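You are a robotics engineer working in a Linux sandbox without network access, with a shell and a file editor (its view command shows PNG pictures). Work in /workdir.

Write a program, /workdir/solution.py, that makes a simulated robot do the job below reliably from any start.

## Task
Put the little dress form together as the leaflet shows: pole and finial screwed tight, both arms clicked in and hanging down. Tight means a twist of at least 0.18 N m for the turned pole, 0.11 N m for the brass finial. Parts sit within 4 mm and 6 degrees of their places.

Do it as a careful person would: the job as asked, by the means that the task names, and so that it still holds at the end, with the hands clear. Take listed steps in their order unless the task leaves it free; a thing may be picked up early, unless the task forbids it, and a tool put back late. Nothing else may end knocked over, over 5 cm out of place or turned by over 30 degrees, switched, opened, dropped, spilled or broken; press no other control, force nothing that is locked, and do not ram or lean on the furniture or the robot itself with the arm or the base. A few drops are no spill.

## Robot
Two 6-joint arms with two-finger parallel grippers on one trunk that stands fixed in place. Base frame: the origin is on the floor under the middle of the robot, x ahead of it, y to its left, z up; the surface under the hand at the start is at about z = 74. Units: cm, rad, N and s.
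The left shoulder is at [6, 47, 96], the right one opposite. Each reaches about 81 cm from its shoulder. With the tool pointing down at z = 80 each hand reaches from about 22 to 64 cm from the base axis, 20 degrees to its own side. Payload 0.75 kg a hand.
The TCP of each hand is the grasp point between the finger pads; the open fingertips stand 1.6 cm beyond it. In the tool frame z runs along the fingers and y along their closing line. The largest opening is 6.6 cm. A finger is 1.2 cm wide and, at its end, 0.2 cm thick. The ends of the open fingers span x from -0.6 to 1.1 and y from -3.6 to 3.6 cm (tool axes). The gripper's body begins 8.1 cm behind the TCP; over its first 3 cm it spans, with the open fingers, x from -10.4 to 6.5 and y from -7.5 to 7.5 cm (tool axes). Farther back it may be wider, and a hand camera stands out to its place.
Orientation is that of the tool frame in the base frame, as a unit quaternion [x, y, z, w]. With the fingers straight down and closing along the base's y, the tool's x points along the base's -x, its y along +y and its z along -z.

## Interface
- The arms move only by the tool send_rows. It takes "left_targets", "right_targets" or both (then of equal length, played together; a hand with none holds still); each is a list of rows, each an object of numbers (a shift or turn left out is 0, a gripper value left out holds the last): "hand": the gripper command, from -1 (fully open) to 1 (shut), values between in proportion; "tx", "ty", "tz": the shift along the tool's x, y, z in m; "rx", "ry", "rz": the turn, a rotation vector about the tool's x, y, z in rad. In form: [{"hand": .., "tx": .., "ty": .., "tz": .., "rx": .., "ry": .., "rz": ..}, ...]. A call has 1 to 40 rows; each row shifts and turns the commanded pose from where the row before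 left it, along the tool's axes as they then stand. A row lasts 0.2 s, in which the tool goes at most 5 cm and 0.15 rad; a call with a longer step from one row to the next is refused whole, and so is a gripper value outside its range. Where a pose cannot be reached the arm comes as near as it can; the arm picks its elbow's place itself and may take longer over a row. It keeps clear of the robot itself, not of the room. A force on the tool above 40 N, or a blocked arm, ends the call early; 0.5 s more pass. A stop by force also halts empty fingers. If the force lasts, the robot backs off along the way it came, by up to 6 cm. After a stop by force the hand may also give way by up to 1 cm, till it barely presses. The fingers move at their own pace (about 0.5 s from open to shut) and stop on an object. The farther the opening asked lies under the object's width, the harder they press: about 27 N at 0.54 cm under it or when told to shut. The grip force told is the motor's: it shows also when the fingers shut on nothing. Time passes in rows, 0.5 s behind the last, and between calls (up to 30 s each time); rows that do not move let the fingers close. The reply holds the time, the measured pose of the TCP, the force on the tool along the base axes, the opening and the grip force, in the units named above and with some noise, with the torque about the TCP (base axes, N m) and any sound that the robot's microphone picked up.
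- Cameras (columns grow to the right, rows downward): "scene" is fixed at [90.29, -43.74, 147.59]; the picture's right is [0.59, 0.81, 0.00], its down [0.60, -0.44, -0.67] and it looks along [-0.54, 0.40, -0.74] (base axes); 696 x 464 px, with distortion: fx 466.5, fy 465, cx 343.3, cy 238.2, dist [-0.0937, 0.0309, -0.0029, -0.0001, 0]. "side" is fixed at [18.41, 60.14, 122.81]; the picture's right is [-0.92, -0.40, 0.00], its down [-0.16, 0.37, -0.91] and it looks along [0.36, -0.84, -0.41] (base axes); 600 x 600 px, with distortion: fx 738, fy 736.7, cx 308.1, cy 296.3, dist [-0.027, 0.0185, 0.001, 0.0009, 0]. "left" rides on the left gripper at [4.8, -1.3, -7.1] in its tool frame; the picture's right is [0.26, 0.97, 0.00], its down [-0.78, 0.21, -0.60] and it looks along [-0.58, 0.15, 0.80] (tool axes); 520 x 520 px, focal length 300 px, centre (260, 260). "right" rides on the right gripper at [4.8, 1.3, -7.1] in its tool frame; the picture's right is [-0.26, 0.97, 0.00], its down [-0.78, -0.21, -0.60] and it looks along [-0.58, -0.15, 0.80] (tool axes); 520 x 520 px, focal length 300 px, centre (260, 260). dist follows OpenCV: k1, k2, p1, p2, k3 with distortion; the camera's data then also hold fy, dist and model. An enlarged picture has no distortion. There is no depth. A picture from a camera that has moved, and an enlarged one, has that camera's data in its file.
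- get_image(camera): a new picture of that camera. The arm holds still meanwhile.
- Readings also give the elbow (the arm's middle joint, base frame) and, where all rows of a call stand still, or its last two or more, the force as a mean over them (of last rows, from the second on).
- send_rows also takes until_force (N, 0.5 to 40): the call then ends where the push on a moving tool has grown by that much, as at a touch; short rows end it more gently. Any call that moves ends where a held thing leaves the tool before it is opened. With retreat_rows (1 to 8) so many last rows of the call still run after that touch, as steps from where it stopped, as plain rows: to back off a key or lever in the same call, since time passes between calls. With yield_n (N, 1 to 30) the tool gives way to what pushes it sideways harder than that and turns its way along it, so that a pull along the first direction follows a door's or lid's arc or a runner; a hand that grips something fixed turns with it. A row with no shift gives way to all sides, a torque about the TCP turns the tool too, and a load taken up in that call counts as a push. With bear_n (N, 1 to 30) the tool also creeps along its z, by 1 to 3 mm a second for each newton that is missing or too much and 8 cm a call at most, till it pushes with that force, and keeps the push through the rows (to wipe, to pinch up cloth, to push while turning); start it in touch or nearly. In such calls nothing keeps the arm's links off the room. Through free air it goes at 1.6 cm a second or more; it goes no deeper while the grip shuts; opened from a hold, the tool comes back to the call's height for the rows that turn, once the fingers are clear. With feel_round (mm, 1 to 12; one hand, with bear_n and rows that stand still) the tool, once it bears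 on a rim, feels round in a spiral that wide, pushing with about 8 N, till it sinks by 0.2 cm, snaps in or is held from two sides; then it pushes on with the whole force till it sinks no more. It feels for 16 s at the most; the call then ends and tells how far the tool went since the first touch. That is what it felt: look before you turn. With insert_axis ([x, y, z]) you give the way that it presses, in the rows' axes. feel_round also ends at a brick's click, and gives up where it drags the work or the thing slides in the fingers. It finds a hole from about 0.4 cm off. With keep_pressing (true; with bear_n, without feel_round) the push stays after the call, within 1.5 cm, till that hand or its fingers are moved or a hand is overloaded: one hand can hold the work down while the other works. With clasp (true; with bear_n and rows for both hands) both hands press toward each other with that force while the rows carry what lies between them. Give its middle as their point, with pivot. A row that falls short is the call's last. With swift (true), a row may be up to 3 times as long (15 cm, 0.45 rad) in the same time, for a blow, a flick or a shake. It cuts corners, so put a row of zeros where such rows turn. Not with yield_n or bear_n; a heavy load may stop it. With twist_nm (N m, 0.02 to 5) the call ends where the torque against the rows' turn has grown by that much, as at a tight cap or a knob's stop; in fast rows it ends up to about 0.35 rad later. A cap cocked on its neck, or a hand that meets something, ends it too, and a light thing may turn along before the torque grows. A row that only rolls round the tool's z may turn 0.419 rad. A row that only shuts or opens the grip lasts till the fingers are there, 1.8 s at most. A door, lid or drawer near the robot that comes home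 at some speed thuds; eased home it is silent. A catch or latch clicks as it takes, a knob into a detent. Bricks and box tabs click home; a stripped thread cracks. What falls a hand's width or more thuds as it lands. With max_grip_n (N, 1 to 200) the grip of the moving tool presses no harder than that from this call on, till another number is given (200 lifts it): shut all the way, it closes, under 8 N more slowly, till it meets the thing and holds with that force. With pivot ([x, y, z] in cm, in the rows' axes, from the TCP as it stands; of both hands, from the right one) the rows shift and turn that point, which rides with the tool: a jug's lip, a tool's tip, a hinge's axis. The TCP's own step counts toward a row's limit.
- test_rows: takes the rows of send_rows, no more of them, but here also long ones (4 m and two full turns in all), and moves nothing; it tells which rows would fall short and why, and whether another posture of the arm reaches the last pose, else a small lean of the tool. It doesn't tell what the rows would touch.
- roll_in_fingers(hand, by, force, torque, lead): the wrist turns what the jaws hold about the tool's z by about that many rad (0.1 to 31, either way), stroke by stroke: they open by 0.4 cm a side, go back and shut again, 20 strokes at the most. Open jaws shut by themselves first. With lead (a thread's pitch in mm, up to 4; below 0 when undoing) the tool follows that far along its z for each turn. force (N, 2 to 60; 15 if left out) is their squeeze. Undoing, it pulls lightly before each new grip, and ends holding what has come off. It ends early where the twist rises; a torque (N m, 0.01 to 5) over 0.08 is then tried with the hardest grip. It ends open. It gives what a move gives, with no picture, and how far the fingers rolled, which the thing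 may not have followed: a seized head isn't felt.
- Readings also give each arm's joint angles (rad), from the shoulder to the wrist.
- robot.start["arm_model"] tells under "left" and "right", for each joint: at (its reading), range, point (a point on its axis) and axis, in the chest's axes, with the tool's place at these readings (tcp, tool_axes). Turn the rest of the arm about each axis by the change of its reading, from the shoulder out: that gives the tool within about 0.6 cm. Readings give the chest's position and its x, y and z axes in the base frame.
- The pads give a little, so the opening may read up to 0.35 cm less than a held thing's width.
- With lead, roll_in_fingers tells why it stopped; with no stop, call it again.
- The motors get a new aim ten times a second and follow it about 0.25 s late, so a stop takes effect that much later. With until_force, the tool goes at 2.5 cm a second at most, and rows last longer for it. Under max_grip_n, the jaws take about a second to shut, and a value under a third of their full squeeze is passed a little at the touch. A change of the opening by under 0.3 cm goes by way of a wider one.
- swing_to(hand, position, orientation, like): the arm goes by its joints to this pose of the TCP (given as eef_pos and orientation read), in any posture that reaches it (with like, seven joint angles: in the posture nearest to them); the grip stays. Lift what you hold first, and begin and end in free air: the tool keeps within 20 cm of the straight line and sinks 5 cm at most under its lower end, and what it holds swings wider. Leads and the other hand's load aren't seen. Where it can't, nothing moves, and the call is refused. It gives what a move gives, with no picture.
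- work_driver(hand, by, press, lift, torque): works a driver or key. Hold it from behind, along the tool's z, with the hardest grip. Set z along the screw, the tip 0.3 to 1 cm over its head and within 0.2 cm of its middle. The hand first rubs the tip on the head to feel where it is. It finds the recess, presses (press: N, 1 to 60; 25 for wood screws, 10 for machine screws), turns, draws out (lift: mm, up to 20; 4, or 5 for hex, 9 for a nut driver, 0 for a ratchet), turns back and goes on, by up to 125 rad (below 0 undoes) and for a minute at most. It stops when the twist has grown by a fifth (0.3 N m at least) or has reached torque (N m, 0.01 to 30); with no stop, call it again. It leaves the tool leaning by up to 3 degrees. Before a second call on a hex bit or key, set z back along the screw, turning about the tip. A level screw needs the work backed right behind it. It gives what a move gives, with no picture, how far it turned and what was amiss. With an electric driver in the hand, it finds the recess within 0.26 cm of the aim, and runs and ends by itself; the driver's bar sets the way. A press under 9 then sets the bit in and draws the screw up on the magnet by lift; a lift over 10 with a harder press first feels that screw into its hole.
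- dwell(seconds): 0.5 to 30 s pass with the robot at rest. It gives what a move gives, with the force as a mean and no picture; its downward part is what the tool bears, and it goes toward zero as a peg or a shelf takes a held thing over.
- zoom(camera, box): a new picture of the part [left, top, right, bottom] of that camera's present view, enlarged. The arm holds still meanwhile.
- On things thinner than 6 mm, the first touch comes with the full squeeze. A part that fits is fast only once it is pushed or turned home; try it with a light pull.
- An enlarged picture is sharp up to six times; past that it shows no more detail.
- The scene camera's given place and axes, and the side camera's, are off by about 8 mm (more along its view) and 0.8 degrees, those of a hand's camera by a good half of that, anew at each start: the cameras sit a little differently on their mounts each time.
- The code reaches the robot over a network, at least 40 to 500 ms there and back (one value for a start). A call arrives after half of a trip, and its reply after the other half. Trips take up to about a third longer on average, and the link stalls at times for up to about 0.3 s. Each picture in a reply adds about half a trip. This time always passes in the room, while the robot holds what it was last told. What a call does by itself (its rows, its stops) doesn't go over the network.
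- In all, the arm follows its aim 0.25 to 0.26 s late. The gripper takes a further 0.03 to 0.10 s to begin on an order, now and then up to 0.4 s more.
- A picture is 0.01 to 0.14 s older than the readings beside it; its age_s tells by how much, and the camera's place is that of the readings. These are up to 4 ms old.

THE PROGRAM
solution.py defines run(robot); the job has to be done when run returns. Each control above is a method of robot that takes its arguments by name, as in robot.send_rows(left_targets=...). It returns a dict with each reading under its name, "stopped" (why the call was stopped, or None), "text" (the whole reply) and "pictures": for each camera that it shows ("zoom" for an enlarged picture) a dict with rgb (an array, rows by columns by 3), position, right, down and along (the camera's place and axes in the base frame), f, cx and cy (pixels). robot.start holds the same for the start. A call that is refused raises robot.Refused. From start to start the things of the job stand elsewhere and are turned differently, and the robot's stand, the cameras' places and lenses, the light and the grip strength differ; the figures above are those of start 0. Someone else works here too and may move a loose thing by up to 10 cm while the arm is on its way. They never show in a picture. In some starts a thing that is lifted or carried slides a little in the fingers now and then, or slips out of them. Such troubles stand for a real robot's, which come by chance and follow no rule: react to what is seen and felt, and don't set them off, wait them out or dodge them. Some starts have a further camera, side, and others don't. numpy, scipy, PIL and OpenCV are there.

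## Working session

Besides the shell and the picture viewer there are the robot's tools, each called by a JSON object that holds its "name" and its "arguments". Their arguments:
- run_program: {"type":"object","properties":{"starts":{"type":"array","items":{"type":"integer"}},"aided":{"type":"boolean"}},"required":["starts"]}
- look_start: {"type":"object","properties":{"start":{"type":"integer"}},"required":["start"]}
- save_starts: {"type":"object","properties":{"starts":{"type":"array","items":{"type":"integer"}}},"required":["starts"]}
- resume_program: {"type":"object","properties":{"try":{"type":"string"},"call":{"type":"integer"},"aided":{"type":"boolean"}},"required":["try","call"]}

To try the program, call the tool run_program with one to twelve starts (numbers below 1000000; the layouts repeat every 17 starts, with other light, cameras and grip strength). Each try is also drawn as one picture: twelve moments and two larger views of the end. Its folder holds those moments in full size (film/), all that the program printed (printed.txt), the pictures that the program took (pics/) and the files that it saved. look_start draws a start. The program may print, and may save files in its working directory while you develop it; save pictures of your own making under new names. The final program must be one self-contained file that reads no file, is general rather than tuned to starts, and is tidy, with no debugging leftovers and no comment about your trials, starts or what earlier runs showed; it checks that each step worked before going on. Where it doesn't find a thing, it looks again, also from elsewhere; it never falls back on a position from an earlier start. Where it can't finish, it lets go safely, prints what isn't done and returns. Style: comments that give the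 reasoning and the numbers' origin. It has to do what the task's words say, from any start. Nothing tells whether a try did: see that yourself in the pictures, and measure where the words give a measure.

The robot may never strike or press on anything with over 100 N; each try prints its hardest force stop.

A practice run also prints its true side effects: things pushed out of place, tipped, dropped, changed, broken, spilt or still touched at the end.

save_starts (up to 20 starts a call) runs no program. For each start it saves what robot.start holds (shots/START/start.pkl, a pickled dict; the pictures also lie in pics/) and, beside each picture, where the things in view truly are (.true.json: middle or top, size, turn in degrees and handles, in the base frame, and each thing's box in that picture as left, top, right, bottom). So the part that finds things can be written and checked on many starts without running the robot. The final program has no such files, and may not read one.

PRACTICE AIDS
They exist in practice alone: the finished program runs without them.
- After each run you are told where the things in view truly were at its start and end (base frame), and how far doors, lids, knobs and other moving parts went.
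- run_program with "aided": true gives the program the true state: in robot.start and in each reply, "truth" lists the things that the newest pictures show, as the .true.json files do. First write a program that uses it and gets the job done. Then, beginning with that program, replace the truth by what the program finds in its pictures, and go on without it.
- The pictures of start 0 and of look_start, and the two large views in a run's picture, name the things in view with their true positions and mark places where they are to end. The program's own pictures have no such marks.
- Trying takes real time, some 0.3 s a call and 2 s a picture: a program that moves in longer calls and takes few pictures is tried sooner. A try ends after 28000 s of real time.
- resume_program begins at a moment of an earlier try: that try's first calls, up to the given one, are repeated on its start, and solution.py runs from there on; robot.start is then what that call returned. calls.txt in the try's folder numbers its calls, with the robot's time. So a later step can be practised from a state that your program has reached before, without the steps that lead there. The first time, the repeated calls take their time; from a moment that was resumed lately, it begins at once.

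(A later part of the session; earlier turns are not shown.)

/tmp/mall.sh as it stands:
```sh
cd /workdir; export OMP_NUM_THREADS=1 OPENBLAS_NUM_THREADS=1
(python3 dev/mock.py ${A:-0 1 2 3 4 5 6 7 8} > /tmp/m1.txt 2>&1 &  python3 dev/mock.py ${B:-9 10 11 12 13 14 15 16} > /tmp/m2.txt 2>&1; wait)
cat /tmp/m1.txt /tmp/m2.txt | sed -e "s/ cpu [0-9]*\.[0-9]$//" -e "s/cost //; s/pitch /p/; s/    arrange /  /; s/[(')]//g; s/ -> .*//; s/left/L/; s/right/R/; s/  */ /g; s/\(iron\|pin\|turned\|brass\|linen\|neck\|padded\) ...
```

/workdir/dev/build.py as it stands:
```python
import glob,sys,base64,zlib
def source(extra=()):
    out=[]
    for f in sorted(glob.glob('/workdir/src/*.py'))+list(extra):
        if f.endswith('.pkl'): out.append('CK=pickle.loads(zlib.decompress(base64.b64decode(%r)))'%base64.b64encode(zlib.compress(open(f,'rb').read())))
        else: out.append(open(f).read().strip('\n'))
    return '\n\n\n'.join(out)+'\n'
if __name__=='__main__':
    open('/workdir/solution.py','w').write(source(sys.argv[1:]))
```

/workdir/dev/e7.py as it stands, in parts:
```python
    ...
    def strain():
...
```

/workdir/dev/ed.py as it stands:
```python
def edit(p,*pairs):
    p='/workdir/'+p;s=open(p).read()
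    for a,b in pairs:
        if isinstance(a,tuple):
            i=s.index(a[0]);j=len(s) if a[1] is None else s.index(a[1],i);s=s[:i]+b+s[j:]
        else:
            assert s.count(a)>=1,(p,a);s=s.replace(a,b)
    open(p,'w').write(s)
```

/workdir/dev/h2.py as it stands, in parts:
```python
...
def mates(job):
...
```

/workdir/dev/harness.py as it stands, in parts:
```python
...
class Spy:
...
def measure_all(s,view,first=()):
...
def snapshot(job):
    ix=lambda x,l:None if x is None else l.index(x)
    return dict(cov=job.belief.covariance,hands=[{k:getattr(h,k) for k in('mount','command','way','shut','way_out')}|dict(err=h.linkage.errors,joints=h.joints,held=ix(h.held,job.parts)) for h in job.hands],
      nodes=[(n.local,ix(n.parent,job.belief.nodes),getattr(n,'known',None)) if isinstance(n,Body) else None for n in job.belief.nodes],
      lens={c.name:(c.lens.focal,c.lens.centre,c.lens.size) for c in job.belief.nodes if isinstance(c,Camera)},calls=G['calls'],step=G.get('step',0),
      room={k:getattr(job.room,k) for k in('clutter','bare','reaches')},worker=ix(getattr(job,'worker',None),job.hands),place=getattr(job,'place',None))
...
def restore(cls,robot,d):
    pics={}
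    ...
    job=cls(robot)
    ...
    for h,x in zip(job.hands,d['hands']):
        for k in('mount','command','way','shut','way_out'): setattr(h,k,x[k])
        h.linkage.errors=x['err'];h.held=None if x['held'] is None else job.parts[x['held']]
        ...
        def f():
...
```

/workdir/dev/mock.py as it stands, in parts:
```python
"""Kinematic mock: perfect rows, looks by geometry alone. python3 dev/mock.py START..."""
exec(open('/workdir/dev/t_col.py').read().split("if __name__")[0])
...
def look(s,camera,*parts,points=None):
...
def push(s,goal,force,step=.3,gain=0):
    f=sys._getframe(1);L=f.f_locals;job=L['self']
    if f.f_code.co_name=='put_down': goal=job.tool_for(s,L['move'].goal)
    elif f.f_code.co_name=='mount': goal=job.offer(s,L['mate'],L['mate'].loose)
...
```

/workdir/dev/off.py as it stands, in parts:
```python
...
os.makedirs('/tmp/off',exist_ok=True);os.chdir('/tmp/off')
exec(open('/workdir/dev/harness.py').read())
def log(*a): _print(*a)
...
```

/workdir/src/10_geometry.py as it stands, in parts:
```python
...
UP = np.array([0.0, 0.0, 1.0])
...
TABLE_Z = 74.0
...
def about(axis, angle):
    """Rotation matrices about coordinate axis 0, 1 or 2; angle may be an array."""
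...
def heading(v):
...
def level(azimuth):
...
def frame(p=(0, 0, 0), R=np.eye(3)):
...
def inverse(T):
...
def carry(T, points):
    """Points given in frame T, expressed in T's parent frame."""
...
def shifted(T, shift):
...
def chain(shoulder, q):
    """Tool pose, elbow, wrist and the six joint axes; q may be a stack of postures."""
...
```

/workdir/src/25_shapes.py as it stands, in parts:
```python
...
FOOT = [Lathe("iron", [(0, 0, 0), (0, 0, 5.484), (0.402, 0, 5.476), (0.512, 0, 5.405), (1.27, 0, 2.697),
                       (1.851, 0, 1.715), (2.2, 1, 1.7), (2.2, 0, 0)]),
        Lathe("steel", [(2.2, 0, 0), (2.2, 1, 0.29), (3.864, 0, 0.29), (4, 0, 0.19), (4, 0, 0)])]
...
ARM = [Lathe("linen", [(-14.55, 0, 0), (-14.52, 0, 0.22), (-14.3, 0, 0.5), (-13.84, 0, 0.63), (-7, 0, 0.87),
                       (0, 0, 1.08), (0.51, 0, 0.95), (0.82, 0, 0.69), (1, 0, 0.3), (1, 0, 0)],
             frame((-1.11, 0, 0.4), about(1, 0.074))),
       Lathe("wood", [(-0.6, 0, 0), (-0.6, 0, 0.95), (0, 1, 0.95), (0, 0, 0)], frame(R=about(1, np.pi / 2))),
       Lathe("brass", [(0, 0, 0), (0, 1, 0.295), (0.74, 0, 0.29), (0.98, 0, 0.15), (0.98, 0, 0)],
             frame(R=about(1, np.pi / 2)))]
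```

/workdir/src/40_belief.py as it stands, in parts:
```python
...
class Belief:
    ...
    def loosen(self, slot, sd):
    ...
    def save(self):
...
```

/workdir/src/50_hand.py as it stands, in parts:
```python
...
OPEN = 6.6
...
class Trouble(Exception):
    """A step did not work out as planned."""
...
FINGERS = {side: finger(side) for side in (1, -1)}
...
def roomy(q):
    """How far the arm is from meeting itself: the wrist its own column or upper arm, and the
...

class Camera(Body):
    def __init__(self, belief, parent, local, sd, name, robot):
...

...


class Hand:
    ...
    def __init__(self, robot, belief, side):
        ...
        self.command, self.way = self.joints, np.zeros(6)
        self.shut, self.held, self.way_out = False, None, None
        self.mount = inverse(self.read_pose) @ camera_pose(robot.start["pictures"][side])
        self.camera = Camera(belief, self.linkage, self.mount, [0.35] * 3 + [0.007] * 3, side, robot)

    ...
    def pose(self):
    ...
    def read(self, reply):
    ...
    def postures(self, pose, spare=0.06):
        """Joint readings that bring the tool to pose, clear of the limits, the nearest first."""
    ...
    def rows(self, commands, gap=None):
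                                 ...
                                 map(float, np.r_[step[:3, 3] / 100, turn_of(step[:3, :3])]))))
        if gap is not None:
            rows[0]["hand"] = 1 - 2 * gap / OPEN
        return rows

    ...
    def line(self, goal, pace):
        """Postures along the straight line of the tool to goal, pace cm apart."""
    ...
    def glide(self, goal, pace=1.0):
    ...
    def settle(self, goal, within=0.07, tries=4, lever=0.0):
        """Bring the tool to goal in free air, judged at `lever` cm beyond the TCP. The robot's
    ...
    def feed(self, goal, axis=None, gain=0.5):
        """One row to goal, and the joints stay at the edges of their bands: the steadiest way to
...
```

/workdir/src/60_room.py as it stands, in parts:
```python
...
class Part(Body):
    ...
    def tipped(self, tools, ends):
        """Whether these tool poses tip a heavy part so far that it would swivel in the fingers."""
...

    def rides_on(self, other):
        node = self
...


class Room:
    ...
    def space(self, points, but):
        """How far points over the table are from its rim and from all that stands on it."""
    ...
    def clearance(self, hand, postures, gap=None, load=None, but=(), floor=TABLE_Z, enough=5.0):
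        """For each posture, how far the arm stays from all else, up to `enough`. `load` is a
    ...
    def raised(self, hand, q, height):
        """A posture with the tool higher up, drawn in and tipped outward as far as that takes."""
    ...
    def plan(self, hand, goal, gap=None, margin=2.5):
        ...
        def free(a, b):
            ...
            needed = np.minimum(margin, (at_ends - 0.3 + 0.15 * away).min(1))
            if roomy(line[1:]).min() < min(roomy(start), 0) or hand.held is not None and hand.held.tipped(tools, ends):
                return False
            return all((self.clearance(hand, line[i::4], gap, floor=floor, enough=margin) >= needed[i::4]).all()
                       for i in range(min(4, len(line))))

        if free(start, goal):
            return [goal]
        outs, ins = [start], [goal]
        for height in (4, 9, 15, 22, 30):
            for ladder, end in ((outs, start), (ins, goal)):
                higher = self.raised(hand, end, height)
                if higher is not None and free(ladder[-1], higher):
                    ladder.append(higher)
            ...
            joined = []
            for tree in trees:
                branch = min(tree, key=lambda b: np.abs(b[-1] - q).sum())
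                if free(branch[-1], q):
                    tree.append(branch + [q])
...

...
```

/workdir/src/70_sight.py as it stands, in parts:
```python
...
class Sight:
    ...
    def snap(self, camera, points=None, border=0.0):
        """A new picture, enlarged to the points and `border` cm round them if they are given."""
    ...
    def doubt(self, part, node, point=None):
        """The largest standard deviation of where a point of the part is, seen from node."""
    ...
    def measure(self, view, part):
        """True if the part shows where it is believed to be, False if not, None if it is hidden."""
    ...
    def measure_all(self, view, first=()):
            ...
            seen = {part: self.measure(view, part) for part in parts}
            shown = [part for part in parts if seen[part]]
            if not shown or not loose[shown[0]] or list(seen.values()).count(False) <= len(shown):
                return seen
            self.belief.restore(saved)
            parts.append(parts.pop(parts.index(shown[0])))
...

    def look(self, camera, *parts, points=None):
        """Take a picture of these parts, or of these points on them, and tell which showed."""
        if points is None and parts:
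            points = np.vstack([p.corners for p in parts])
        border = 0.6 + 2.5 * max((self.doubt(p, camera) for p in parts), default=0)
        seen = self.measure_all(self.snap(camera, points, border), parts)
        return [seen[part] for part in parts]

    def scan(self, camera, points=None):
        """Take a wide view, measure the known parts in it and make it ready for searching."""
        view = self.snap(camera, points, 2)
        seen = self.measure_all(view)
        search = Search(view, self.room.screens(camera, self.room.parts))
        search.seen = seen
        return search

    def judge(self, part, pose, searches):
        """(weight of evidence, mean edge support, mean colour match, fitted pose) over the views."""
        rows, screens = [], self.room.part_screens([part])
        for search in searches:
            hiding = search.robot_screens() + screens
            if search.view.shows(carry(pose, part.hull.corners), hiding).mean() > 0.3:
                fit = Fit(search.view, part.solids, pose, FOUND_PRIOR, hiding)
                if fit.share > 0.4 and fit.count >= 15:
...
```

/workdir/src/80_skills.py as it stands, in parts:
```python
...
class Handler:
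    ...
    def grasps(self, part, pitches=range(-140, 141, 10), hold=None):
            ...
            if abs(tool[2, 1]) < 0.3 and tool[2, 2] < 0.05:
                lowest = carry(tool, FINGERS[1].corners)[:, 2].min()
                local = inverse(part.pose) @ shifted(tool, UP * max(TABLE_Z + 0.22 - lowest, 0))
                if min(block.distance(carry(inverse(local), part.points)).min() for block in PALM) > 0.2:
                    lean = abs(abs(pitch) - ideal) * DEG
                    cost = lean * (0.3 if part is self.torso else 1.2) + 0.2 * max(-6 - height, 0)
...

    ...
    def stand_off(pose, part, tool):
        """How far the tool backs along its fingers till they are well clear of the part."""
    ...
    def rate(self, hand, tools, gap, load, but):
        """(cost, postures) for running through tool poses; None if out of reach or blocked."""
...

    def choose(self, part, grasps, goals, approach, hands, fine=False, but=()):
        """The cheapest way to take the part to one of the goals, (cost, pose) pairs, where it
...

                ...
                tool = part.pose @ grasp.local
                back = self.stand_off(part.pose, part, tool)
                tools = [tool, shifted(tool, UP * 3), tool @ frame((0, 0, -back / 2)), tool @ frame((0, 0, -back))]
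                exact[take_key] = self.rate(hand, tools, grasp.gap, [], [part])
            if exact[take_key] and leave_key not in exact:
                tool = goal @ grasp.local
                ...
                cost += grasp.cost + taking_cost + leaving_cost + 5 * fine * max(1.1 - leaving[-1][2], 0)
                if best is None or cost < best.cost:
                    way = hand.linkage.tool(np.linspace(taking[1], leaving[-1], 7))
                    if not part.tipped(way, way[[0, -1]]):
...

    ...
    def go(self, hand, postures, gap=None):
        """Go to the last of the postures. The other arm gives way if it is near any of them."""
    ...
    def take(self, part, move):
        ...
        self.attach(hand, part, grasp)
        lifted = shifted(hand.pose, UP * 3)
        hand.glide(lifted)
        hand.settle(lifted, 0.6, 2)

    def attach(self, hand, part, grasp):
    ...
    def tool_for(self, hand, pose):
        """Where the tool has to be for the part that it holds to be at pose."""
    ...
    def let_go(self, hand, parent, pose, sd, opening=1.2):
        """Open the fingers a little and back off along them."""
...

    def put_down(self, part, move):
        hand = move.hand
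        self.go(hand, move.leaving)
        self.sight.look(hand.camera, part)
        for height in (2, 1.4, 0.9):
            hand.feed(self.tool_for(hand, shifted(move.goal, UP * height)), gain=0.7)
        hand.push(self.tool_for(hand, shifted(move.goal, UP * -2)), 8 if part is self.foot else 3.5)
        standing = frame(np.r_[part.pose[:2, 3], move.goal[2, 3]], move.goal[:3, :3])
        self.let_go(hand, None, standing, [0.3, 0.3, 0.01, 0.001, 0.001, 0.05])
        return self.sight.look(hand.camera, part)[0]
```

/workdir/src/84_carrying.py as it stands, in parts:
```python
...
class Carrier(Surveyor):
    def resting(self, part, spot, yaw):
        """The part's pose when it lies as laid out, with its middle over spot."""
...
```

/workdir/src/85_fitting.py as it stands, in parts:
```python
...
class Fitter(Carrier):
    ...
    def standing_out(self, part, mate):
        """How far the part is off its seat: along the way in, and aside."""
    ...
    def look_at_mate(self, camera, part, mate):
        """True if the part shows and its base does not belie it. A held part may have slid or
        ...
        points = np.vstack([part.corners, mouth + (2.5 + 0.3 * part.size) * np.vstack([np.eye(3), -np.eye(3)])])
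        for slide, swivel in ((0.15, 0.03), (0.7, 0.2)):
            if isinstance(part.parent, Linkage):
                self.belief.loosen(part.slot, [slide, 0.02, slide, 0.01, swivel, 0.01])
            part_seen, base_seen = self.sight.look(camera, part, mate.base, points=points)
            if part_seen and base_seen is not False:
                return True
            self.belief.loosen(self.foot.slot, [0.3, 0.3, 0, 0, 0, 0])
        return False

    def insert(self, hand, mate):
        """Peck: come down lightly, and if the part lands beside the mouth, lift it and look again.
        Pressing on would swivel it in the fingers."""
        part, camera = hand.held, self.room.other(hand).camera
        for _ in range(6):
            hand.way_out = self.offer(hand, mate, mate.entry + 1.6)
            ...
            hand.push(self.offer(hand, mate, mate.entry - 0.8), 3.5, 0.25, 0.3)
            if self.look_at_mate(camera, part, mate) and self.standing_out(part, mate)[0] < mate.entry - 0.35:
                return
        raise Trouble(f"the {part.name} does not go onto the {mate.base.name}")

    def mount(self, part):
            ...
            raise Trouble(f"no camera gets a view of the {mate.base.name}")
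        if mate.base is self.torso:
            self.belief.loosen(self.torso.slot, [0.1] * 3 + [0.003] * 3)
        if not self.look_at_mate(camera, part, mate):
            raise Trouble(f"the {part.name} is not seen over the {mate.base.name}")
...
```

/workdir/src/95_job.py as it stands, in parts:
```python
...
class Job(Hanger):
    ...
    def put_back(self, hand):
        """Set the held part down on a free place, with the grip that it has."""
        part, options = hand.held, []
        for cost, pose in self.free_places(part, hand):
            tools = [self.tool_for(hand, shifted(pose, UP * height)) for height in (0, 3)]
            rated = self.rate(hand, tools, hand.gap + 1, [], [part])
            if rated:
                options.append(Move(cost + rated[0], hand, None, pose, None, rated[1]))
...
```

```bash
cd /workdir; cp -r src /tmp/src_before_fix1; python3 - <<'EOF'
exec(open('dev/ed.py').read())
edit('src/50_hand.py',
('''class Camera(Body):''','''def strain(q):
    """The shoulder's torque (N m) with the iron foot in the hand: weights times their levers."""
    tool, elbow, wrist, _ = chain(np.zeros(3), q)
    return sum(weight * np.linalg.norm(point[..., :2], axis=-1) / 100
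               for weight, point in ((8.1, elbow), (7.7, wrist), (10.5, tool[..., :3, 3])))


class Camera(Body):'''),
('''        self.shut, self.held, self.way_out = False, None, None
''','''        self.shut, self.held, self.way_out = False, None, None
        self.strength = 11.8  # N m; the shoulder stalls at about 12.5, though it holds and lowers more
'''),
('''        if gap is not None:
            rows[0]["hand"] = 1 - 2 * gap / OPEN
''','''        if gap is not None:
            rows[0]["hand"], self.shut = 1 - 2 * gap / OPEN, False
'''))
edit('src/60_room.py',
('''    def rides_on(self, other):''','''    def unsettle(self):
        """Allow for all the ways in which it can have moved: between the pads, on the table, or
        within the play of the stud that it sits on, and with all that is under it."""
        if isinstance(self.parent, Linkage):
            self.belief.loosen(self.slot, [0.7, 0.03, 0.7, 0.15 if self.solids is ARM else 0.01, 0.2, 0.02])
        elif self.parent is None:
            self.belief.loosen(self.slot, [0.4, 0.4, 0, 0, 0, 0.08])
        else:
            self.belief.loosen(self.slot, [0.03, 0.03, 0.1, 0.1 if self.solids is ARM else 0.008, 0.008, 0.06])
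            self.parent.unsettle()

    @property
    def root(self):
        return self.parent.root if isinstance(self.parent, Part) else self

    def rides_on(self, other):'''),
('''            if roomy(line[1:]).min() < min(roomy(start), 0) or hand.held is not None and hand.held.tipped(tools, ends):
                return False
            return all((self.clearance(hand, line[i::4], gap, floor=floor, enough=margin) >= needed[i::4]).all()
                       for i in range(min(4, len(line))))
''','''            if a[4] * b[4] < 0:  # the swing through the straight wrist wants more room
                needed[np.abs(line[:, 4]) < hand.STRAIGHT] *= 2
            if roomy(line[1:]).min() < min(roomy(start), 0):
                return False
            if hand.held is not None:
                stalls = hand.held.solids is FOOT and b[1] < a[1] - 0.01 and strain(line).max() > hand.strength + 0.3
                if stalls or hand.held.tipped(tools, ends):
                    return False
            return all((self.clearance(hand, line[i::4], gap, floor=floor, enough=needed.max()) >= needed[i::4]).all()
                       for i in range(min(4, len(line))))
'''))
edit('src/70_sight.py',
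('''            shown = [part for part in parts if seen[part]]
            if not shown or not loose[shown[0]] or list(seen.values()).count(False) <= len(shown):
                return seen
''','''            shown = [part for part in parts if seen[part]]
            if not shown or not loose[shown[0]] or list(seen.values()).count(False) <= len(shown):
                return seen | {p: self.measure(view, p) for p in first if shown and p.known and seen[p] is None}
'''),
(('''        """Take a picture of these parts, or of these points on them''','''    def scan(self'''),
'''        """Take a picture of these parts, or of these points on them, and tell which showed.
        Those that are not quite in their places are sought round about."""
        if points is None:
            points = np.vstack([p.corners for p in parts])
        view = self.snap(camera, points, 0.6 + 2.5 * max(self.doubt(p, camera) for p in parts))
        before, roots = self.belief.save(), [p.root for p in parts]
        seen = self.measure_all(view, parts)
        astray = [p for p in seen if seen[p] is False and p.root in roots]
        if astray:
            after = self.belief.save()
            self.belief.restore(before)
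            for part in astray:
                if not any(p is not part and p.rides_on(part) for p in astray):
                    part.unsettle()
            again = self.measure_all(view, parts)
            if sum(map(bool, again.values())) > sum(map(bool, seen.values())):
                seen = again
            else:
                self.belief.restore(after)
        return [seen.get(part) for part in parts]

'''))
edit('src/80_skills.py',
('''                lowest = carry(tool, FINGERS[1].corners)[:, 2].min()
                local = inverse(part.pose) @ shifted(tool, UP * max(TABLE_Z + 0.22 - lowest, 0))
''','''                lowest = carry(tool, FINGERS[1].corners)[:, 2].min()
                ground = TABLE_Z + (self.mates[self.dish].seat[2, 3] if part is self.foot else 0)
                local = inverse(part.pose) @ shifted(tool, UP * max(ground + 0.22 - lowest, 0))
'''),
('''    def choose(self, part''','''    def run_up(self, hand, part, tool):
        """Far out, the shoulder cannot lift the iron foot. This is the shortest free way to draw
        it nearer over the table first, or None."""
        if part is not self.foot:
            return np.zeros(3)
        outline = carry(part.pose, part.points[part.points[:, 2] < 0.5])
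        for length, swing in itertools.product((0, 2, 4, 6, 9, 12), (0, 0.4, -0.4, 0.8, -0.8)):
            draw = length * level(heading(hand.shoulder - tool[:3, 3]) + swing)
            if any(strain(q) < hand.strength for q in hand.postures(shifted(tool, draw))) and \\
                    (length == 0 or self.room.space(outline + np.linspace(draw, 0 * draw, 4, False)[:, None], [part]).min() > 0.8):
                return draw
        return None

    def choose(self, part'''),
('''                back = self.stand_off(part.pose, part, tool)
                tools = [tool, shifted(tool, UP * 3), tool @ frame((0, 0, -back / 2)), tool @ frame((0, 0, -back))]
                exact[take_key] = self.rate(hand, tools, grasp.gap, [], [part])
''','''                back, draw = self.stand_off(part.pose, part, tool), self.run_up(hand, part, tool)
                rated = draw is not None and self.rate(
                    hand, [tool, shifted(tool, draw + UP * 3), tool @ frame((0, 0, -back / 2)), tool @ frame((0, 0, -back))],
                    grasp.gap, [], [part])
                exact[take_key] = rated and (rated[0] + 0.2 * np.linalg.norm(draw), rated[1])
'''),
('''        lifted = shifted(hand.pose, UP * 3)
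        hand.glide(lifted)
        hand.settle(lifted, 0.6, 2)
''','''        start, end = hand.linkage.tool(np.array(move.taking[:2]))[:, :3, 3]
        lifted = shifted(hand.pose, end - start)
        if np.linalg.norm(end[:2] - start[:2]) > 1:
            hand.glide(shifted(lifted, -UP * 2.2), 0.5)
        hand.glide(lifted)
        hand.settle(lifted, 0.6, 2)
        if hand.pose[2, 3] < lifted[2, 3] - 1.5:
            hand.strength = min(hand.strength, strain(hand.joints)) - 0.5
            raise Trouble(f"the {hand.side} arm does not get the {part.name} up")
'''),
(('''    def put_down(self, part, move):''',None),'''    def put_down(self, part, move):
        self.go(move.hand, move.leaving)
        self.sight.look(move.hand.camera, part)
        for height in (2, 1.4, 0.9):
            move.hand.feed(self.tool_for(move.hand, shifted(move.goal, UP * height)), gain=0.7)
        self.stand(move.hand, move.goal)

    def stand(self, hand, pose):
        """Lower the held part till the table takes it, and let go."""
        part = hand.held
        hand.push(self.tool_for(hand, shifted(pose, UP * -2)), 8 if part is self.foot else 3.5)
        standing = frame(np.r_[part.pose[:2, 3], pose[2, 3]], pose[:3, :3])
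        self.let_go(hand, None, standing, [0.3, 0.3, 0.01, 0.001, 0.001, 0.05])
        self.sight.look(hand.camera, part)
'''))
edit('src/85_fitting.py',
(('''        for slide, swivel in''','''    def insert'''),'''        if isinstance(part.parent, Linkage):
            self.belief.loosen(part.slot, [0.15, 0.02, 0.15, 0.01, 0.03, 0.01])
        for _ in range(2):
            # A touch shifts the foot, and sways the torso on its rod.
            self.belief.loosen(self.foot.slot, [0.04, 0.04, 0, 0, 0, 0])
            if mate.base is self.torso:
                self.belief.loosen(self.torso.slot, [0.02, 0.02, 0.02, 0.004, 0.004, 0])
            part_seen, base_seen = self.sight.look(camera, part, mate.base, points=points)
            if part_seen and base_seen is not False:
                return True
        return False

'''),
('''            if self.look_at_mate(camera, part, mate) and self.standing_out(part, mate)[0] < mate.entry - 0.35:
                return
''','''            # A thread holds as soon as it is on, so there the arm's readings have to do if the look fails.
            seen = self.look_at_mate(camera, part, mate) or mate.loose > 0
            if seen and self.standing_out(part, mate)[0] < max(mate.entry - 0.35, (mate.entry + mate.loose) / 2):
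                return
'''),
('''        if mate.base is self.torso:
            self.belief.loosen(self.torso.slot, [0.1] * 3 + [0.003] * 3)
''','''        if mate.base is self.torso:
            self.belief.loosen(self.torso.slot, [0.1] * 3 + [0.003] * 3)
'''))
edit('src/95_job.py',
('''        part, options = hand.held, []
''','''        part, options = hand.held, []
        here = self.resting(part, carry(part.pose, part.middle) * [1, 1, 0] + UP * TABLE_Z, heading(part.pose[:3, 0]))
        if part is self.foot and part.pose[2, 3] < TABLE_Z + 2:
            return self.stand(hand, here)
'''))
edit('dev/harness.py',("('mount','command','way','shut','way_out')}|dict(","('mount','command','way','shut','way_out','strength')}|dict("),("for k in('mount','command','way','shut','way_out'): setattr(h,k,x[k])","for k in('mount','command','way','shut','way_out','strength'): setattr(h,k,x.get(k,11.8))"))
edit('dev/mock.py',("if f.f_code.co_name=='put_down': goal=job.tool_for(s,L['move'].goal)","if f.f_code.co_name=='stand': goal=job.tool_for(s,L['pose'])"))
EOF
sed -n 1,12p dev/t_col.py | cut -c1-200; bash /tmp/mall.sh
```

```text
exec(open('/workdir/dev/lib.py').read())
SH={'iron foot':FOOT,'pin dish':DISH,'turned pole':POLE,'brass collar':COLLAR,'linen torso':TORSO,'neck cap':CAP,'brass finial':FINIAL,'padded arm':ARM}
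MID={k:(skin_points(v).min(0)+skin_points(v).max(0))/2 for k,v in SH.items()}
def true_pose(t):
    c=np.array(t['centre']);yaw=t['yaw']*DEG
    if t['name']=='padded arm':
        x=level(yaw+np.pi/2);z=level(yaw)*np.sign(np.cos(yaw))+UP*.022;R=np.c_[x,np.cross(z,x),z]
        o=c-R@MID['padded arm'];o[2]=74.99;return frame(o,R)
    return frame([c[0],c[1],74],about(2,yaw))
def truths(s):
    T={}
    for f in glob.glob(f'/workdir/shots/{s}/pics/*.true.json'):

S 0;  L, [35., 14., 74.], []; arm R 0.8 p90; arm R 0.8 p90; foot R 1.0 p30; TROUBLE 1, the foot no free way for the R arm [g, shift, put_down, go, go, plan]; end t 26 calls 8 pics 3 cpu 1;
S 1;  L, [35., 14., 74.], []; arm R 0.8 p90; arm R 0.8 p90; foot L 0.0 p0; shift foot L 0.0 p0; dish L 0.5 p10; pole L 0.2 p10; collar R 2.3 p40; arm R 0.8 p90; arm R 0.8 p90; torso L 0.5 p50; shift cap R 2.2 p30; cap L 0.8 p10; shift finial R 1.2 p0; finial L 0.8 p10; arm R 0.8 p90; arm R 0.8 p90; end t 795 calls 337 pics 109 cpu 33;
S 2;  L, [36., 15., 74.], []; arm R 0.8 p90; arm R 0.8 p90; foot L 0.6 p10; shift foot L 0.6 p10; dish L 0.3 p0; pole L 1.2 p40; collar L 0.6 p0; arm R 0.8 p90; arm R 0.8 p90; torso L 0.3 p40; shift cap R 1.3 p20; cap L 0.9 p10; shift finial R 1.2 p10; finial L 0.9 p10; arm R 0.8 p90; arm R 0.8 p90; end t 852 calls 351 pics 112 cpu 44;
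S 3;  L, [35., 14., 74.], []; arm R 0.8 p90; arm R 0.8 p90; foot L 0.0 p0; shift foot L 0.0 p0; dish L 0.3 p0; pole R 1.0 p40; collar L 0.7 p10; arm R 0.8 p90; arm R 0.8 p90; torso L 0.3 p40; cap L 1.5 p30; shift finial R 1.2 p10; finial L 0.8 p10; arm R 0.8 p90; arm R 0.8 p90; end t 798 calls 329 pics 104 cpu 18;
S 4;  L, [37., 16., 74.], []; arm R 0.8 p90; arm R 0.8 p90; foot R 1.4 p40; shift foot R 1.4 p40; dish L 0.3 p0; pole L 1.2 p40; collar L 0.5 p0; arm R 0.8 p90; arm R 0.8 p90; torso L 0.2 p40; cap L 1.5 p30; shift finial R 1.1 p10; finial L 0.8 p10; arm R 0.8 p90; arm R 0.8 p90; end t 831 calls 335 pics 107 cpu 19;
S 5;  L, [32., 13., 74.], [dish]; shift dish L 0.7 p0; arm R 1.1 p100; shift arm R 1.3 p100; arm R 0.8 p90; foot L 1.4 p10; shift foot L 1.4 p10; dish L 0.3 p0; pole L 0.0 p0; collar L 1.0 p10; arm R 0.8 p90; arm R 1.1 p100; torso L 0.1 p20; cap L 1.1 p20; finial L 1.3 p20; arm R 0.8 p90; arm R 1.1 p100; end t 847 calls 348 pics 111 cpu 23;
S 6;  L, [36., 15., 74.], [cap]; shift cap L 0.6 p0; arm R 0.9 p90; shift arm R 1.0 p100; arm R 0.8 p90; foot L 0.6 p10; shift foot L 0.6 p10; dish L 0.3 p0; pole L 0.6 p20; shift collar R 1.4 p0; collar L 0.6 p0; arm R 0.8 p90; arm R 0.9 p90; torso L 0.2 p20; cap L 1.0 p10; finial L 1.0 p20; arm R 0.8 p90; arm R 0.9 p90; end t 899 calls 368 pics 117 cpu 33;
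S 7;  L, [39., 18., 74.], []; arm R 0.9 p90; arm R 0.8 p90; foot R 2.3 p50; TROUBLE 1, the foot no free way for the R arm [g, shift, put_down, go, go, plan]; end t 32 calls 9 pics 3 cpu 2;
S 8;  L, [32., 12., 74.], []; arm R 0.8 p90; arm R 0.8 p90; foot R 0.9 p20; shift foot R 0.9 p20; dish L 0.4 p0; pole R 0.7 p30; collar R 1.9 p40; arm R 0.8 p90; arm R 0.8 p90; torso L 1.0 p60; shift cap R 1.5 p20; cap L 1.0 p10; finial L 1.1 p10; arm R 0.8 p90; arm R 0.8 p90; end t 820 calls 329 pics 104 cpu 25;
S 9;  L, [38., 16., 74.], [cap]; shift cap L 0.6 p0; arm R 1.1 p100; arm, None; foot L 1.0 p10; shift foot L 1.0 p10; dish L 0.3 p0; pole L 1.2 p40; collar L 0.6 p0; arm R 1.1 p100; arm, None; torso L 0.1 p20; cap L 1.0 p10; finial L 1.3 p30; arm R 1.1 p100; shift arm R 2.7 p120; arm R 0.7 p90; end t 854 calls 349 pics 112 cpu 21;
S 10;  L, [35., 14., 74.], [torso]; shift torso R 3.2 p50; arm R 0.8 p90; arm R 1.1 p100; foot L 1.0 p10; shift foot L 1.0 p10; dish L 0.4 p0; pole L 0.0 p0; collar L 0.8 p10; arm R 0.8 p90; arm R 1.1 p100; torso R 1.4 p70; cap L 1.0 p10; finial L 1.8 p40; arm R 0.8 p90; arm R 1.1 p100; end t 788 calls 329 pics 106 cpu 18;
S 11;  L, [35., 14., 74.], [cap]; shift cap L 0.8 p0; arm R 1.1 p100; shift arm L 3.6 p110; arm R 0.6 p90; foot L 0.0 p0; shift foot L 0.0 p0; dish L 0.4 p0; pole L 0.0 p0; collar L 2.4 p40; arm R 0.6 p90; arm R 1.1 p100; torso L 0.1 p10; cap L 0.9 p10; finial L 1.4 p30; arm R 0.6 p90; arm R 1.1 p100; end t 810 calls 344 pics 111 cpu 19;
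S 12;  L, [33., 12., 74.], [collar]; shift collar L 0.6 p0; shift arm R 0.7 p100; arm R 0.8 p90; arm, None; foot L 0.0 p0; shift foot L 0.0 p0; dish L 0.4 p0; pole L 0.0 p0; collar L 0.5 p0; arm R 0.8 p90; arm, None; torso L 0.2 p20; cap L 1.1 p20; finial L 0.8 p10; arm R 0.8 p90; shift arm R 2.0 p120; arm R 0.6 p90; end t 808 calls 351 pics 115 cpu 20;
S 13;  L, [34., 13., 74.], [dish]; shift dish L 0.7 p0; arm R 0.8 p90; arm R 0.8 p90; foot R 0.7 p20; shift foot R 0.7 p20; dish L 0.3 p0; pole R 1.4 p30; collar L 0.5 p0; arm R 0.8 p90; arm R 0.8 p90; torso L 0.5 p50; shift cap R 1.7 p20; cap L 1.0 p10; finial L 1.3 p20; arm R 0.8 p90; arm R 0.8 p90; end t 840 calls 341 pics 110 cpu 25;
S 14;  L, [37., 16., 74.], []; arm R 0.8 p90; arm R 1.1 p100; foot L 0.0 p0; shift foot L 0.0 p0; dish L 0.3 p0; pole L 0.6 p20; collar L 0.6 p0; arm R 0.8 p90; arm R 1.1 p100; torso L 0.2 p40; cap L 1.7 p20; shift finial R 1.6 p20; finial L 0.8 p10; arm R 0.8 p90; arm R 1.1 p100; end t 802 calls 327 pics 105 cpu 19;
S 15;  L, [35., 15., 74.], []; arm R 0.8 p90; shift arm R 1.5 p90; arm R 0.6 p90; foot R 1.0 p30; shift foot R 1.0 p30; dish L 1.0 p20; pole R 1.5 p40; collar L 0.6 p0; arm R 0.8 p90; arm R 0.6 p90; torso R 1.5 p70; cap L 0.8 p0; finial L 1.3 p30; arm R 0.8 p90; arm R 0.6 p90; end t 841 calls 336 pics 107 cpu 13;
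S 16;  L, [35., 14., 74.], [finial]; shift finial L 0.6 p0; arm R 0.8 p90; arm R 1.1 p100; foot L 1.9 p20; shift foot L 1.9 p20; dish L 1.0 p20; pole L 1.2 p40; collar L 0.5 p0; arm R 0.8 p90; arm R 1.1 p100; torso L 0.3 p40; cap L 1.3 p20; finial L 0.8 p10; arm R 0.8 p90; arm R 1.1 p100; end t 841 calls 339 pics 107 cpu 18;
```

```bash
cd /workdir; python3 - <<'EOF'
exec(open('dev/ed.py').read())
edit('src/60_room.py',
('''        if free(start, goal):
            return [goal]
''','''        def free_back(a, b):
            return free(b, a)

        if free(start, goal):
            return [goal]
'''),
('''            for ladder, end in ((outs, start), (ins, goal)):
                higher = self.raised(hand, end, height)
                if higher is not None and free(ladder[-1], higher):''','''            for ladder, joins in ((outs, free), (ins, free_back)):
                higher = self.raised(hand, ladder[0], height)
                if higher is not None and joins(ladder[-1], higher):'''),
('''            for tree in trees:
                branch = min(tree, key=lambda b: np.abs(b[-1] - q).sum())
                if free(branch[-1], q):''','''            for tree, joins in zip(trees, (free, free_back)):
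                branch = min(tree, key=lambda b: np.abs(b[-1] - q).sum())
                if joins(branch[-1], q):'''))
edit('src/80_skills.py',
('''                if best is None or cost < best.cost:
''','''                cost += 1.5 * (part is self.foot) * max(strain(leaving[0]) - hand.strength - 2, 0)
                if best is None or cost < best.cost:
'''))
EOF
A="0 5" B="7 4" bash /tmp/mall.sh; python3 dev/build.py dev/harness.py
```

```text
S 0;  L, [35., 14., 74.], []; arm R 0.8 p90; arm R 0.8 p90; foot R 1.0 p30; shift foot R 1.0 p30; dish L 1.0 p20; pole L 0.6 p20; collar R 2.0 p40; arm R 0.8 p90; arm R 0.8 p90; torso R 1.4 p70; cap L 0.8 p10; finial L 0.8 p10; arm R 0.8 p90; arm R 0.8 p90; end t 762 calls 316 pics 101 cpu 12;
S 5;  L, [32., 13., 74.], [dish]; shift dish L 0.7 p0; arm R 1.1 p100; shift arm R 1.3 p100; arm R 0.8 p90; foot L 1.4 p10; shift foot L 1.4 p10; dish L 0.3 p0; pole L 0.0 p0; collar L 1.0 p10; arm R 0.8 p90; arm R 1.1 p100; torso L 0.1 p20; cap L 1.1 p20; finial L 1.3 p20; arm R 0.8 p90; arm R 1.1 p100; end t 847 calls 348 pics 111 cpu 23;
S 7;  L, [39., 18., 74.], []; arm R 0.9 p90; arm R 0.8 p90; shift foot R 2.2 p20; foot L 1.1 p30; shift foot L 1.1 p30; dish L 0.3 p0; pole L 0.2 p10; collar L 0.5 p0; arm R 0.9 p90; arm R 0.8 p90; torso L 1.0 p60; cap L 1.1 p20; shift finial R 2.2 p40; finial L 0.8 p10; arm R 0.9 p90; arm R 0.8 p90; end t 831 calls 344 pics 110 cpu 38;
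S 4;  L, [37., 16., 74.], []; arm R 0.8 p90; arm R 0.8 p90; foot R 1.8 p40; shift foot R 1.8 p40; dish L 0.3 p0; pole L 1.2 p40; collar L 0.5 p0; arm R 0.8 p90; arm R 0.8 p90; torso L 0.2 p40; cap L 1.5 p30; shift finial R 1.1 p10; finial L 0.8 p10; arm R 0.8 p90; arm R 0.8 p90; end t 831 calls 335 pics 107 cpu 21;
```

{"name": "run_program", "arguments": {"starts": [0,5,2,3,4,6,7,8,9,13,14,16], "aided": true}}

```text
start 0: the simulator could not run this start; take another

start 5: the simulator could not run this start; take another

start 2: the simulator could not run this start; take another

start 3: the program ran to its end; ended at 1556 s after 670 calls; force stops 0; side effects: none; picture: runs/035_start3/film.png
truly, at the start (base frame, cm): iron foot middle [38.4, 17.1, 76.0], turned 107.0 degrees; pin dish middle [31.9, -0.9, 74.7], turned 126.0 degrees; brass collar middle [39.4, -3.9, 74.7], turned 83.0 degrees; linen torso middle [29.4, -18.7, 85.0], turned -91.0 degrees; neck cap middle [52.0, 1.5, 74.5], turned 96.0 degrees; padded arm middle [44.6, -19.6, 74.9], turned -2.0 degrees; padded arm middle [49.3, -12.1, 74.9], turned -174.0 degrees; turned pole middle [58.4, -0.7, 80.3], turned -78.0 degrees; brass finial middle [61.7, -19.9, 75.8], turned 77.0 degrees; full bobbin middle [50.5, 24.7, 74.6], turned -90.0 degrees; full bobbin middle [50.5, 30.0, 74.6], turned -90.0 degrees; cotton reel middle [56.5, 24.7, 76.2], turned -90.0 degrees; cotton reel middle [56.5, 30.0, 76.2], turned -90.0 degrees; full bobbin middle [50.5, 35.3, 74.6], turned -90.0 degrees; cotton reel middle [56.5, 35.3, 76.2], turned -90.0 degrees; full bobbin middle [50.5, 40.6, 74.6], turned -90.0 degrees
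truly, at the end (base frame, cm): iron foot middle [36.2, 11.3, 76.0], turned 97.0 degrees; pin dish middle [36.1, 11.3, 76.9], turned 116.0 degrees; brass collar middle [36.1, 11.3, 83.7], turned 98.0 degrees; linen torso middle [36.1, 11.4, 95.3], turned 45.0 degrees; neck cap middle [36.2, 11.4, 104.9], turned -130.0 degrees; padded arm middle [40.3, 15.6, 93.5], turned 135.0 degrees; padded arm middle [31.9, 7.3, 93.5], turned -45.0 degrees; turned pole middle [36.2, 11.3, 82.9], turned -67.0 degrees; brass finial middle [36.2, 11.4, 107.2], turned -140.0 degrees; full bobbin middle [50.5, 40.6, 74.6], turned -90.0 degrees; full bobbin middle [50.5, 35.3, 74.6], turned -90.0 degrees; satin ribbon reel middle [52.0, -49.2, 77.1], turned 155.0 degrees; full bobbin middle [50.5, 45.9, 74.6], turned -90.0 degrees; full bobbin middle [50.5, 30.0, 74.6], turned -90.0 degrees; cotton reel middle [56.5, 40.6, 76.2], turned -90.0 degrees; satin ribbon reel middle [52.0, -53.6, 77.1], turned 155.0 degrees
Step 1, the iron foot: the iron foot is not where it was.
The dress form is together.

start 4: the simulator could not run this start; take another

start 6: the program did not end by itself; ended at 71 s after 21 calls; force stops 0; side effects: none; picture: runs/035_start6/film.png
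truly, at the start (base frame, cm): iron foot middle [42.4, 3.8, 76.0], turned -92.0 degrees; pin dish middle [48.9, 19.3, 74.7], turned -108.0 degrees; brass collar middle [44.9, -20.1, 74.7], turned 2.0 degrees; linen torso middle [35.0, -9.7, 84.9], turned -95.0 degrees; neck cap middle [36.6, 14.5, 74.5], turned -73.0 degrees; padded arm middle [50.3, -11.9, 74.9], turned 3.0 degrees; padded arm middle [49.1, -6.1, 74.9], turned -180.0 degrees; turned pole middle [55.3, 5.5, 80.3], turned -65.0 degrees; brass finial middle [61.3, 15.3, 75.8], turned -29.0 degrees; full bobbin middle [50.5, 29.7, 74.6], turned -90.0 degrees; cotton reel middle [56.5, 29.7, 76.2], turned -90.0 degrees; full bobbin middle [50.5, 35.0, 74.6], turned -90.0 degrees; cotton reel middle [56.5, 35.0, 76.2], turned -90.0 degrees; full bobbin middle [50.5, 40.3, 74.6], turned -90.0 degrees; satin ribbon reel middle [52.0, -44.2, 77.1], turned 155.0 degrees
truly, at the end (base frame, cm): iron foot middle [42.4, 3.8, 76.0], turned -92.0 degrees; pin dish middle [48.9, 19.3, 74.7], turned -108.0 degrees; brass collar middle [44.9, -20.1, 74.7], turned 2.0 degrees; linen torso middle [35.0, -9.7, 84.9], turned -95.0 degrees; neck cap middle [36.6, 14.5, 74.5], turned -73.0 degrees; padded arm middle [50.3, -11.9, 74.9], turned 3.0 degrees; padded arm middle [49.1, -6.1, 74.9], turned -180.0 degrees; turned pole middle [55.3, 5.5, 80.3], turned -65.0 degrees; brass finial middle [61.3, 15.3, 75.8], turned -29.0 degrees; leaflet middle [78.2, 3.2, 87.3], turned -88.0 degrees; full bobbin middle [50.5, 29.7, 74.6], turned -90.0 degrees; cotton reel middle [56.5, 29.7, 76.2], turned -90.0 degrees; full bobbin middle [50.5, 40.3, 74.6], turned -90.0 degrees; full bobbin middle [50.5, 35.0, 74.6],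 turned -90.0 degrees; full bobbin middle [50.5, 45.6, 74.6], turned -90.0 degrees; cotton reel middle [56.5, 40.3, 76.2], turned -90.0 degrees

start 7: the program ran to its end; ended at 1737 s after 775 calls; force stops 0; side effects: none; picture: runs/035_start7/film.png
truly, at the start (base frame, cm): iron foot middle [45.5, -6.8, 76.0], turned -88.0 degrees; pin dish middle [38.5, 6.9, 74.7], turned -9.0 degrees; brass collar middle [30.4, 6.7, 74.7], turned -91.0 degrees; linen torso middle [31.0, -24.0, 85.0], turned -104.0 degrees; neck cap middle [29.4, -11.2, 74.5], turned 77.0 degrees; padded arm middle [49.4, -27.7, 74.9], turned -3.0 degrees; padded arm middle [47.2, -17.5, 74.9], turned -176.0 degrees; turned pole middle [49.6, 7.3, 80.3], turned -58.0 degrees; brass finial middle [62.6, -6.8, 75.8], turned 6.0 degrees; full bobbin middle [50.5, 19.7, 74.6], turned -90.0 degrees; cotton reel middle [56.5, 19.7, 76.2], turned -90.0 degrees; full bobbin middle [50.5, 25.0, 74.6], turned -90.0 degrees; cotton reel middle [56.5, 25.0, 76.2], turned -90.0 degrees; full bobbin middle [50.5, 30.3, 74.6], turned -90.0 degrees; cotton reel middle [56.5, 30.3, 76.2], turned -90.0 degrees; satin ribbon reel middle [52.0, -54.2, 77.1], turned 155.0 degrees
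truly, at the end (base frame, cm): iron foot middle [39.1, 17.5, 76.0], turned 44.0 degrees; pin dish middle [39.1, 17.4, 76.9], turned -3.0 degrees; brass collar middle [39.1, 17.5, 83.7], turned -73.0 degrees; linen torso middle [39.0, 17.5, 95.3], turned 164.0 degrees; neck cap middle [39.1, 17.4, 104.9], turned -103.0 degrees; padded arm middle [44.7, 15.7, 93.5], turned 74.0 degrees; padded arm middle [33.3, 19.1, 93.5], turned -106.0 degrees; turned pole middle [39.1, 17.5, 82.9], turned -74.0 degrees; brass finial middle [39.0, 17.5, 107.2], turned -95.0 degrees; full bobbin middle [50.5, 40.9, 74.6], turned -90.0 degrees; full bobbin middle [50.5, 35.6, 74.6], turned -90.0 degrees; full bobbin middle [50.5, 30.3, 74.6], turned -90.0 degrees; satin ribbon reel middle [52.0, -54.2, 77.1], turned 155.0 degrees; cotton reel middle [56.5, 40.9, 76.2], turned -90.0 degrees; cotton reel middle [56.5, 35.6, 76.2], turned -90.0 degrees; full bobbin middle [50.5, 25.0, 74.6], turned -90.0 degrees
Step 5, the torso: the linen torso does not go onto the turned pole.
The dress form is together.

start 8: the program ran to its end; ended at 1787 s after 652 calls; force stops 0; side effects: none; picture: runs/035_start8/film.png
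truly, at the start (base frame, cm): iron foot middle [40.8, 0.0, 76.0], turned -77.0 degrees; pin dish middle [53.0, 11.3, 74.7], turned -101.0 degrees; brass collar middle [60.4, -19.9, 74.7], turned -170.0 degrees; linen torso middle [32.9, -23.5, 84.9], turned 159.0 degrees; neck cap middle [60.3, -14.5, 74.5], turned 111.0 degrees; padded arm middle [48.5, -24.0, 74.9], turned -19.0 degrees; padded arm middle [43.4, -13.4, 74.9], turned -175.0 degrees; turned pole middle [55.1, -2.7, 80.3], turned -68.0 degrees; brass finial middle [43.0, 12.4, 75.8], turned -66.0 degrees; full bobbin middle [50.5, 19.7, 74.6], turned -90.0 degrees; full bobbin middle [50.5, 25.0, 74.6], turned -90.0 degrees; cotton reel middle [56.5, 19.7, 76.2], turned -90.0 degrees; full bobbin middle [50.5, 30.3, 74.6], turned -90.0 degrees; cotton reel middle [56.5, 25.0, 76.2], turned -90.0 degrees; cotton reel middle [56.5, 30.3, 76.2], turned -90.0 degrees; full bobbin middle [50.5, 35.6, 74.6], turned -90.0 degrees
truly, at the end (base frame, cm): iron foot middle [33.2, 11.4, 76.0], turned -69.0 degrees; pin dish middle [33.2, 11.4, 76.9], turned -118.0 degrees; brass collar middle [33.2, 11.5, 83.7], turned -152.0 degrees; linen torso middle [33.2, 11.4, 95.3], turned -136.0 degrees; neck cap middle [33.1, 11.4, 104.9], turned -159.0 degrees; padded arm middle [37.6, 15.5, 93.5], turned 134.0 degrees; padded arm middle [28.9, 7.3, 93.5], turned -46.0 degrees; turned pole middle [33.2, 11.4, 82.9], turned -54.0 degrees; brass finial middle [33.2, 11.5, 107.2], turned 51.0 degrees; full bobbin middle [50.5, 40.9, 74.6], turned -90.0 degrees; full bobbin middle [50.5, 35.6, 74.6], turned -90.0 degrees; full bobbin middle [50.5, 30.3, 74.6], turned -90.0 degrees; satin ribbon reel middle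 [52.0, -54.2, 77.1], turned 155.0 degrees; cotton reel middle [56.5, 40.9, 76.2], turned -90.0 degrees; full bobbin middle [50.5, 25.0, 74.6], turned -90.0 degrees; cotton reel middle [56.5, 30.3, 76.2], turned -90.0 degrees
The dress form is together.

start 9: the program ran to its end; ended at 1529 s after 717 calls; force stops 0; side effects: df arm left is still touched; picture: runs/035_start9/film.png
truly, at the start (base frame, cm): iron foot middle [48.5, 7.0, 76.0], turned -90.0 degrees; pin dish middle [52.7, 25.3, 74.7], turned 13.0 degrees; brass collar middle [47.3, 16.4, 74.7], turned 72.0 degrees; linen torso middle [38.1, -6.1, 85.0], turned -118.0 degrees; neck cap middle [36.8, 13.1, 74.5], turned -52.0 degrees; padded arm middle [53.0, -11.6, 74.9], turned -10.0 degrees; padded arm middle [57.2, -3.6, 74.9], turned 176.0 degrees; turned pole middle [63.6, 7.3, 80.3], turned -121.0 degrees; brass finial middle [65.4, 17.1, 75.8], turned -133.0 degrees; full bobbin middle [55.5, 34.7, 74.6], turned -90.0 degrees; full bobbin middle [55.5, 40.0, 74.6], turned -90.0 degrees; cotton reel middle [61.5, 34.7, 76.2], turned -90.0 degrees; cotton reel middle [61.5, 40.0, 76.2], turned -90.0 degrees; full bobbin middle [55.5, 45.3, 74.6], turned -90.0 degrees
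truly, at the end (base frame, cm): iron foot middle [36.0, 13.9, 76.0], turned -123.0 degrees; pin dish middle [36.1, 13.8, 76.9], turned -37.0 degrees; brass collar middle [35.9, 13.8, 83.7], turned 54.0 degrees; linen torso middle [36.0, 13.8, 95.3], turned -92.0 degrees; neck cap middle [35.9, 13.9, 104.9], turned 18.0 degrees; padded arm middle [36.8, -38.3, 111.7], turned -56.0 degrees; padded arm middle [57.2, -3.6, 74.9], turned 176.0 degrees; turned pole middle [36.0, 13.9, 82.9], turned -64.0 degrees; brass finial middle [36.0, 13.8, 107.2], turned -144.0 degrees; satin ribbon reel middle [57.0, -39.2, 77.1], turned 155.0 degrees; satin ribbon reel middle [57.0, -43.6, 77.1], turned 155.0 degrees; satin ribbon reel middle [57.0, -48.0, 77.1], turned 154.0 degrees; full bobbin middle [55.5, 40.0, 74.6], turned -90.0 degrees; full bobbin middle [55.5, 34.7, 74.6], turned -90.0 degrees; full bobbin middle [55.5, 45.3, 74.6], turned -90.0 degrees; full bobbin middle [55.5, 50.6, 74.6], turned -90.0 degrees
Step 8, the first padded arm: the padded arm is not seen at the shoulder.
Step 8, the first padded arm: the padded arm is not seen at the shoulder.
Step 8, the first padded arm: there is no place for the padded arm.
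Step 8, the first padded arm: there is no place for the padded arm.
Step 8, the first padded arm: there is no place for the padded arm.
While letting go: there is no place for the padded arm.
Not done: 8, the first padded arm; 8, the second padded arm; drawing the hands back

start 13: the simulator could not run this start; take another

start 14: the simulator could not run this start; take another

start 16: the simulator could not run this start; take another
```

```bash
cd /workdir; ls -d runs/035*; for s in 6 0 5; do echo == $s; ls runs/035_start$s 2>/dev/null | head -8 | tr '\n' ' '; tail -3 runs/035_start$s/printed.txt 2>/dev/null | cut -c1-300; tail -2 runs/035_start$s/log.txt 2>/dev/null| cut -c1-200; done; for s in 3 7 8 9; do grep -h "PRINT\|END" runs/035_start$s/log.txt | cut -c1-200; done; free -m; df -h /workdir | tail -1; du -sh runs
```

```text
runs/035_start0
runs/035_start13
runs/035_start14
runs/035_start16
runs/035_start2
runs/035_start3
runs/035_start4
runs/035_start5
runs/035_start6
runs/035_start7
runs/035_start8
runs/035_start9
== 6
calls.txt film film.png log.txt pics printed.txt solution.py v004_scene.jpg 19 >> aim right      True cpu 0.2
20 v020_right f300 foot 0.96/3/0.9 d[-0.16  0.03  0.15], dish 0.84/0/0.5, pole 0.86/1/1.0, finial 0.89/1/0.7 d[ 0.02 -0.1   0.03]
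== 0
log.txt pics printed.txt solution.py v004_scene.jpg v005_side.jpg v007_left.jpg v009_left.jpg 34 >> aim left      True cpu 0.1
35 v035_left f300 foot 0.95/0/0.7, dish 0.82/1/0.9, cap 1.00/3/1.0, pole 0.79/0/1.0, collar 0.77/0/1.0, finial 0.90/1/1.0
== 5
log.txt pics printed.txt solution.py v005_scene.jpg v006_side.jpg v008_left.jpg v010_left.jpg 15 v015_right f300 foot 0.95/2/1.0 d[-0.94 -0.36 -0.03], dish 0.89/2/1.0 d[0.07 0.25 0.15], pole 0.80/1/1.0
15 >> find linen torso  True cpu 4.7
43 PRINT Step 1, the iron foot: the iron foot is not where it was. ['finish', 'work', 'f', 'set_foot', 'shift', 'take', 'close_on']
670 PRINT The dress form is together. ['hang', 'arrange', 'fetch_arm', 'choose', 'rate', 'posture']
670 END t 1555.4 real 3621 cpu 231
387 PRINT Step 5, the torso: the linen torso does not go onto the turned pole. ['finish', 'work', 'f', 'put_torso_on', 'put_on', 'mount', 'insert']
775 PRINT The dress form is together. ['put_on', 'mount', 'arrange', 'chooser', 'choose', 'rate', 'posture']
775 END t 1737.4 real 3874 cpu 259
652 PRINT The dress form is together. ['hang', 'arrange', 'fetch_arm', 'choose', 'rate', 'posture']
652 END t 1786.4 real 3937 cpu 245
618 PRINT Step 8, the first padded arm: the padded arm is not seen at the shoulder. ['finish', 'work', 'f', 'add_arm', 'hang', 'plug']
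700 PRINT Step 8, the first padded arm: the padded arm is not seen at the shoulder. ['finish', 'work', 'f', 'add_arm', 'hang', 'plug']
703 PRINT Step 8, the first padded arm: there is no place for the padded arm. ['main', 'finish', 'work', 'recover', 'free_hand', 'put_back']
705 PRINT Step 8, the first padded arm: there is no place for the padded arm. ['main', 'finish', 'work', 'recover', 'free_hand', 'put_back']
707 PRINT Step 8, the first padded arm: there is no place for the padded arm. ['main', 'finish', 'work', 'recover', 'free_hand', 'put_back']
713 PRINT While letting go: there is no place for the padded arm. ['<module>', 'run', 'main', 'finish', 'give_up', 'free_hand', 'put_back']
717 PRINT Not done: 8, the first padded arm; 8, the second padded arm; drawing the hands back ['<module>', 'run', 'main', 'finish', 'give_up', 'free_hand', 'put_back']
717 END t 1528.9 real 3771 cpu 243
               total        used        free      shared  buff/cache   available
Mem:            3984         353        3630          13         223        3631
Swap:              0           0           0
/dev/vda        252G  2.9G   79G   4% /
1.1G	runs
```

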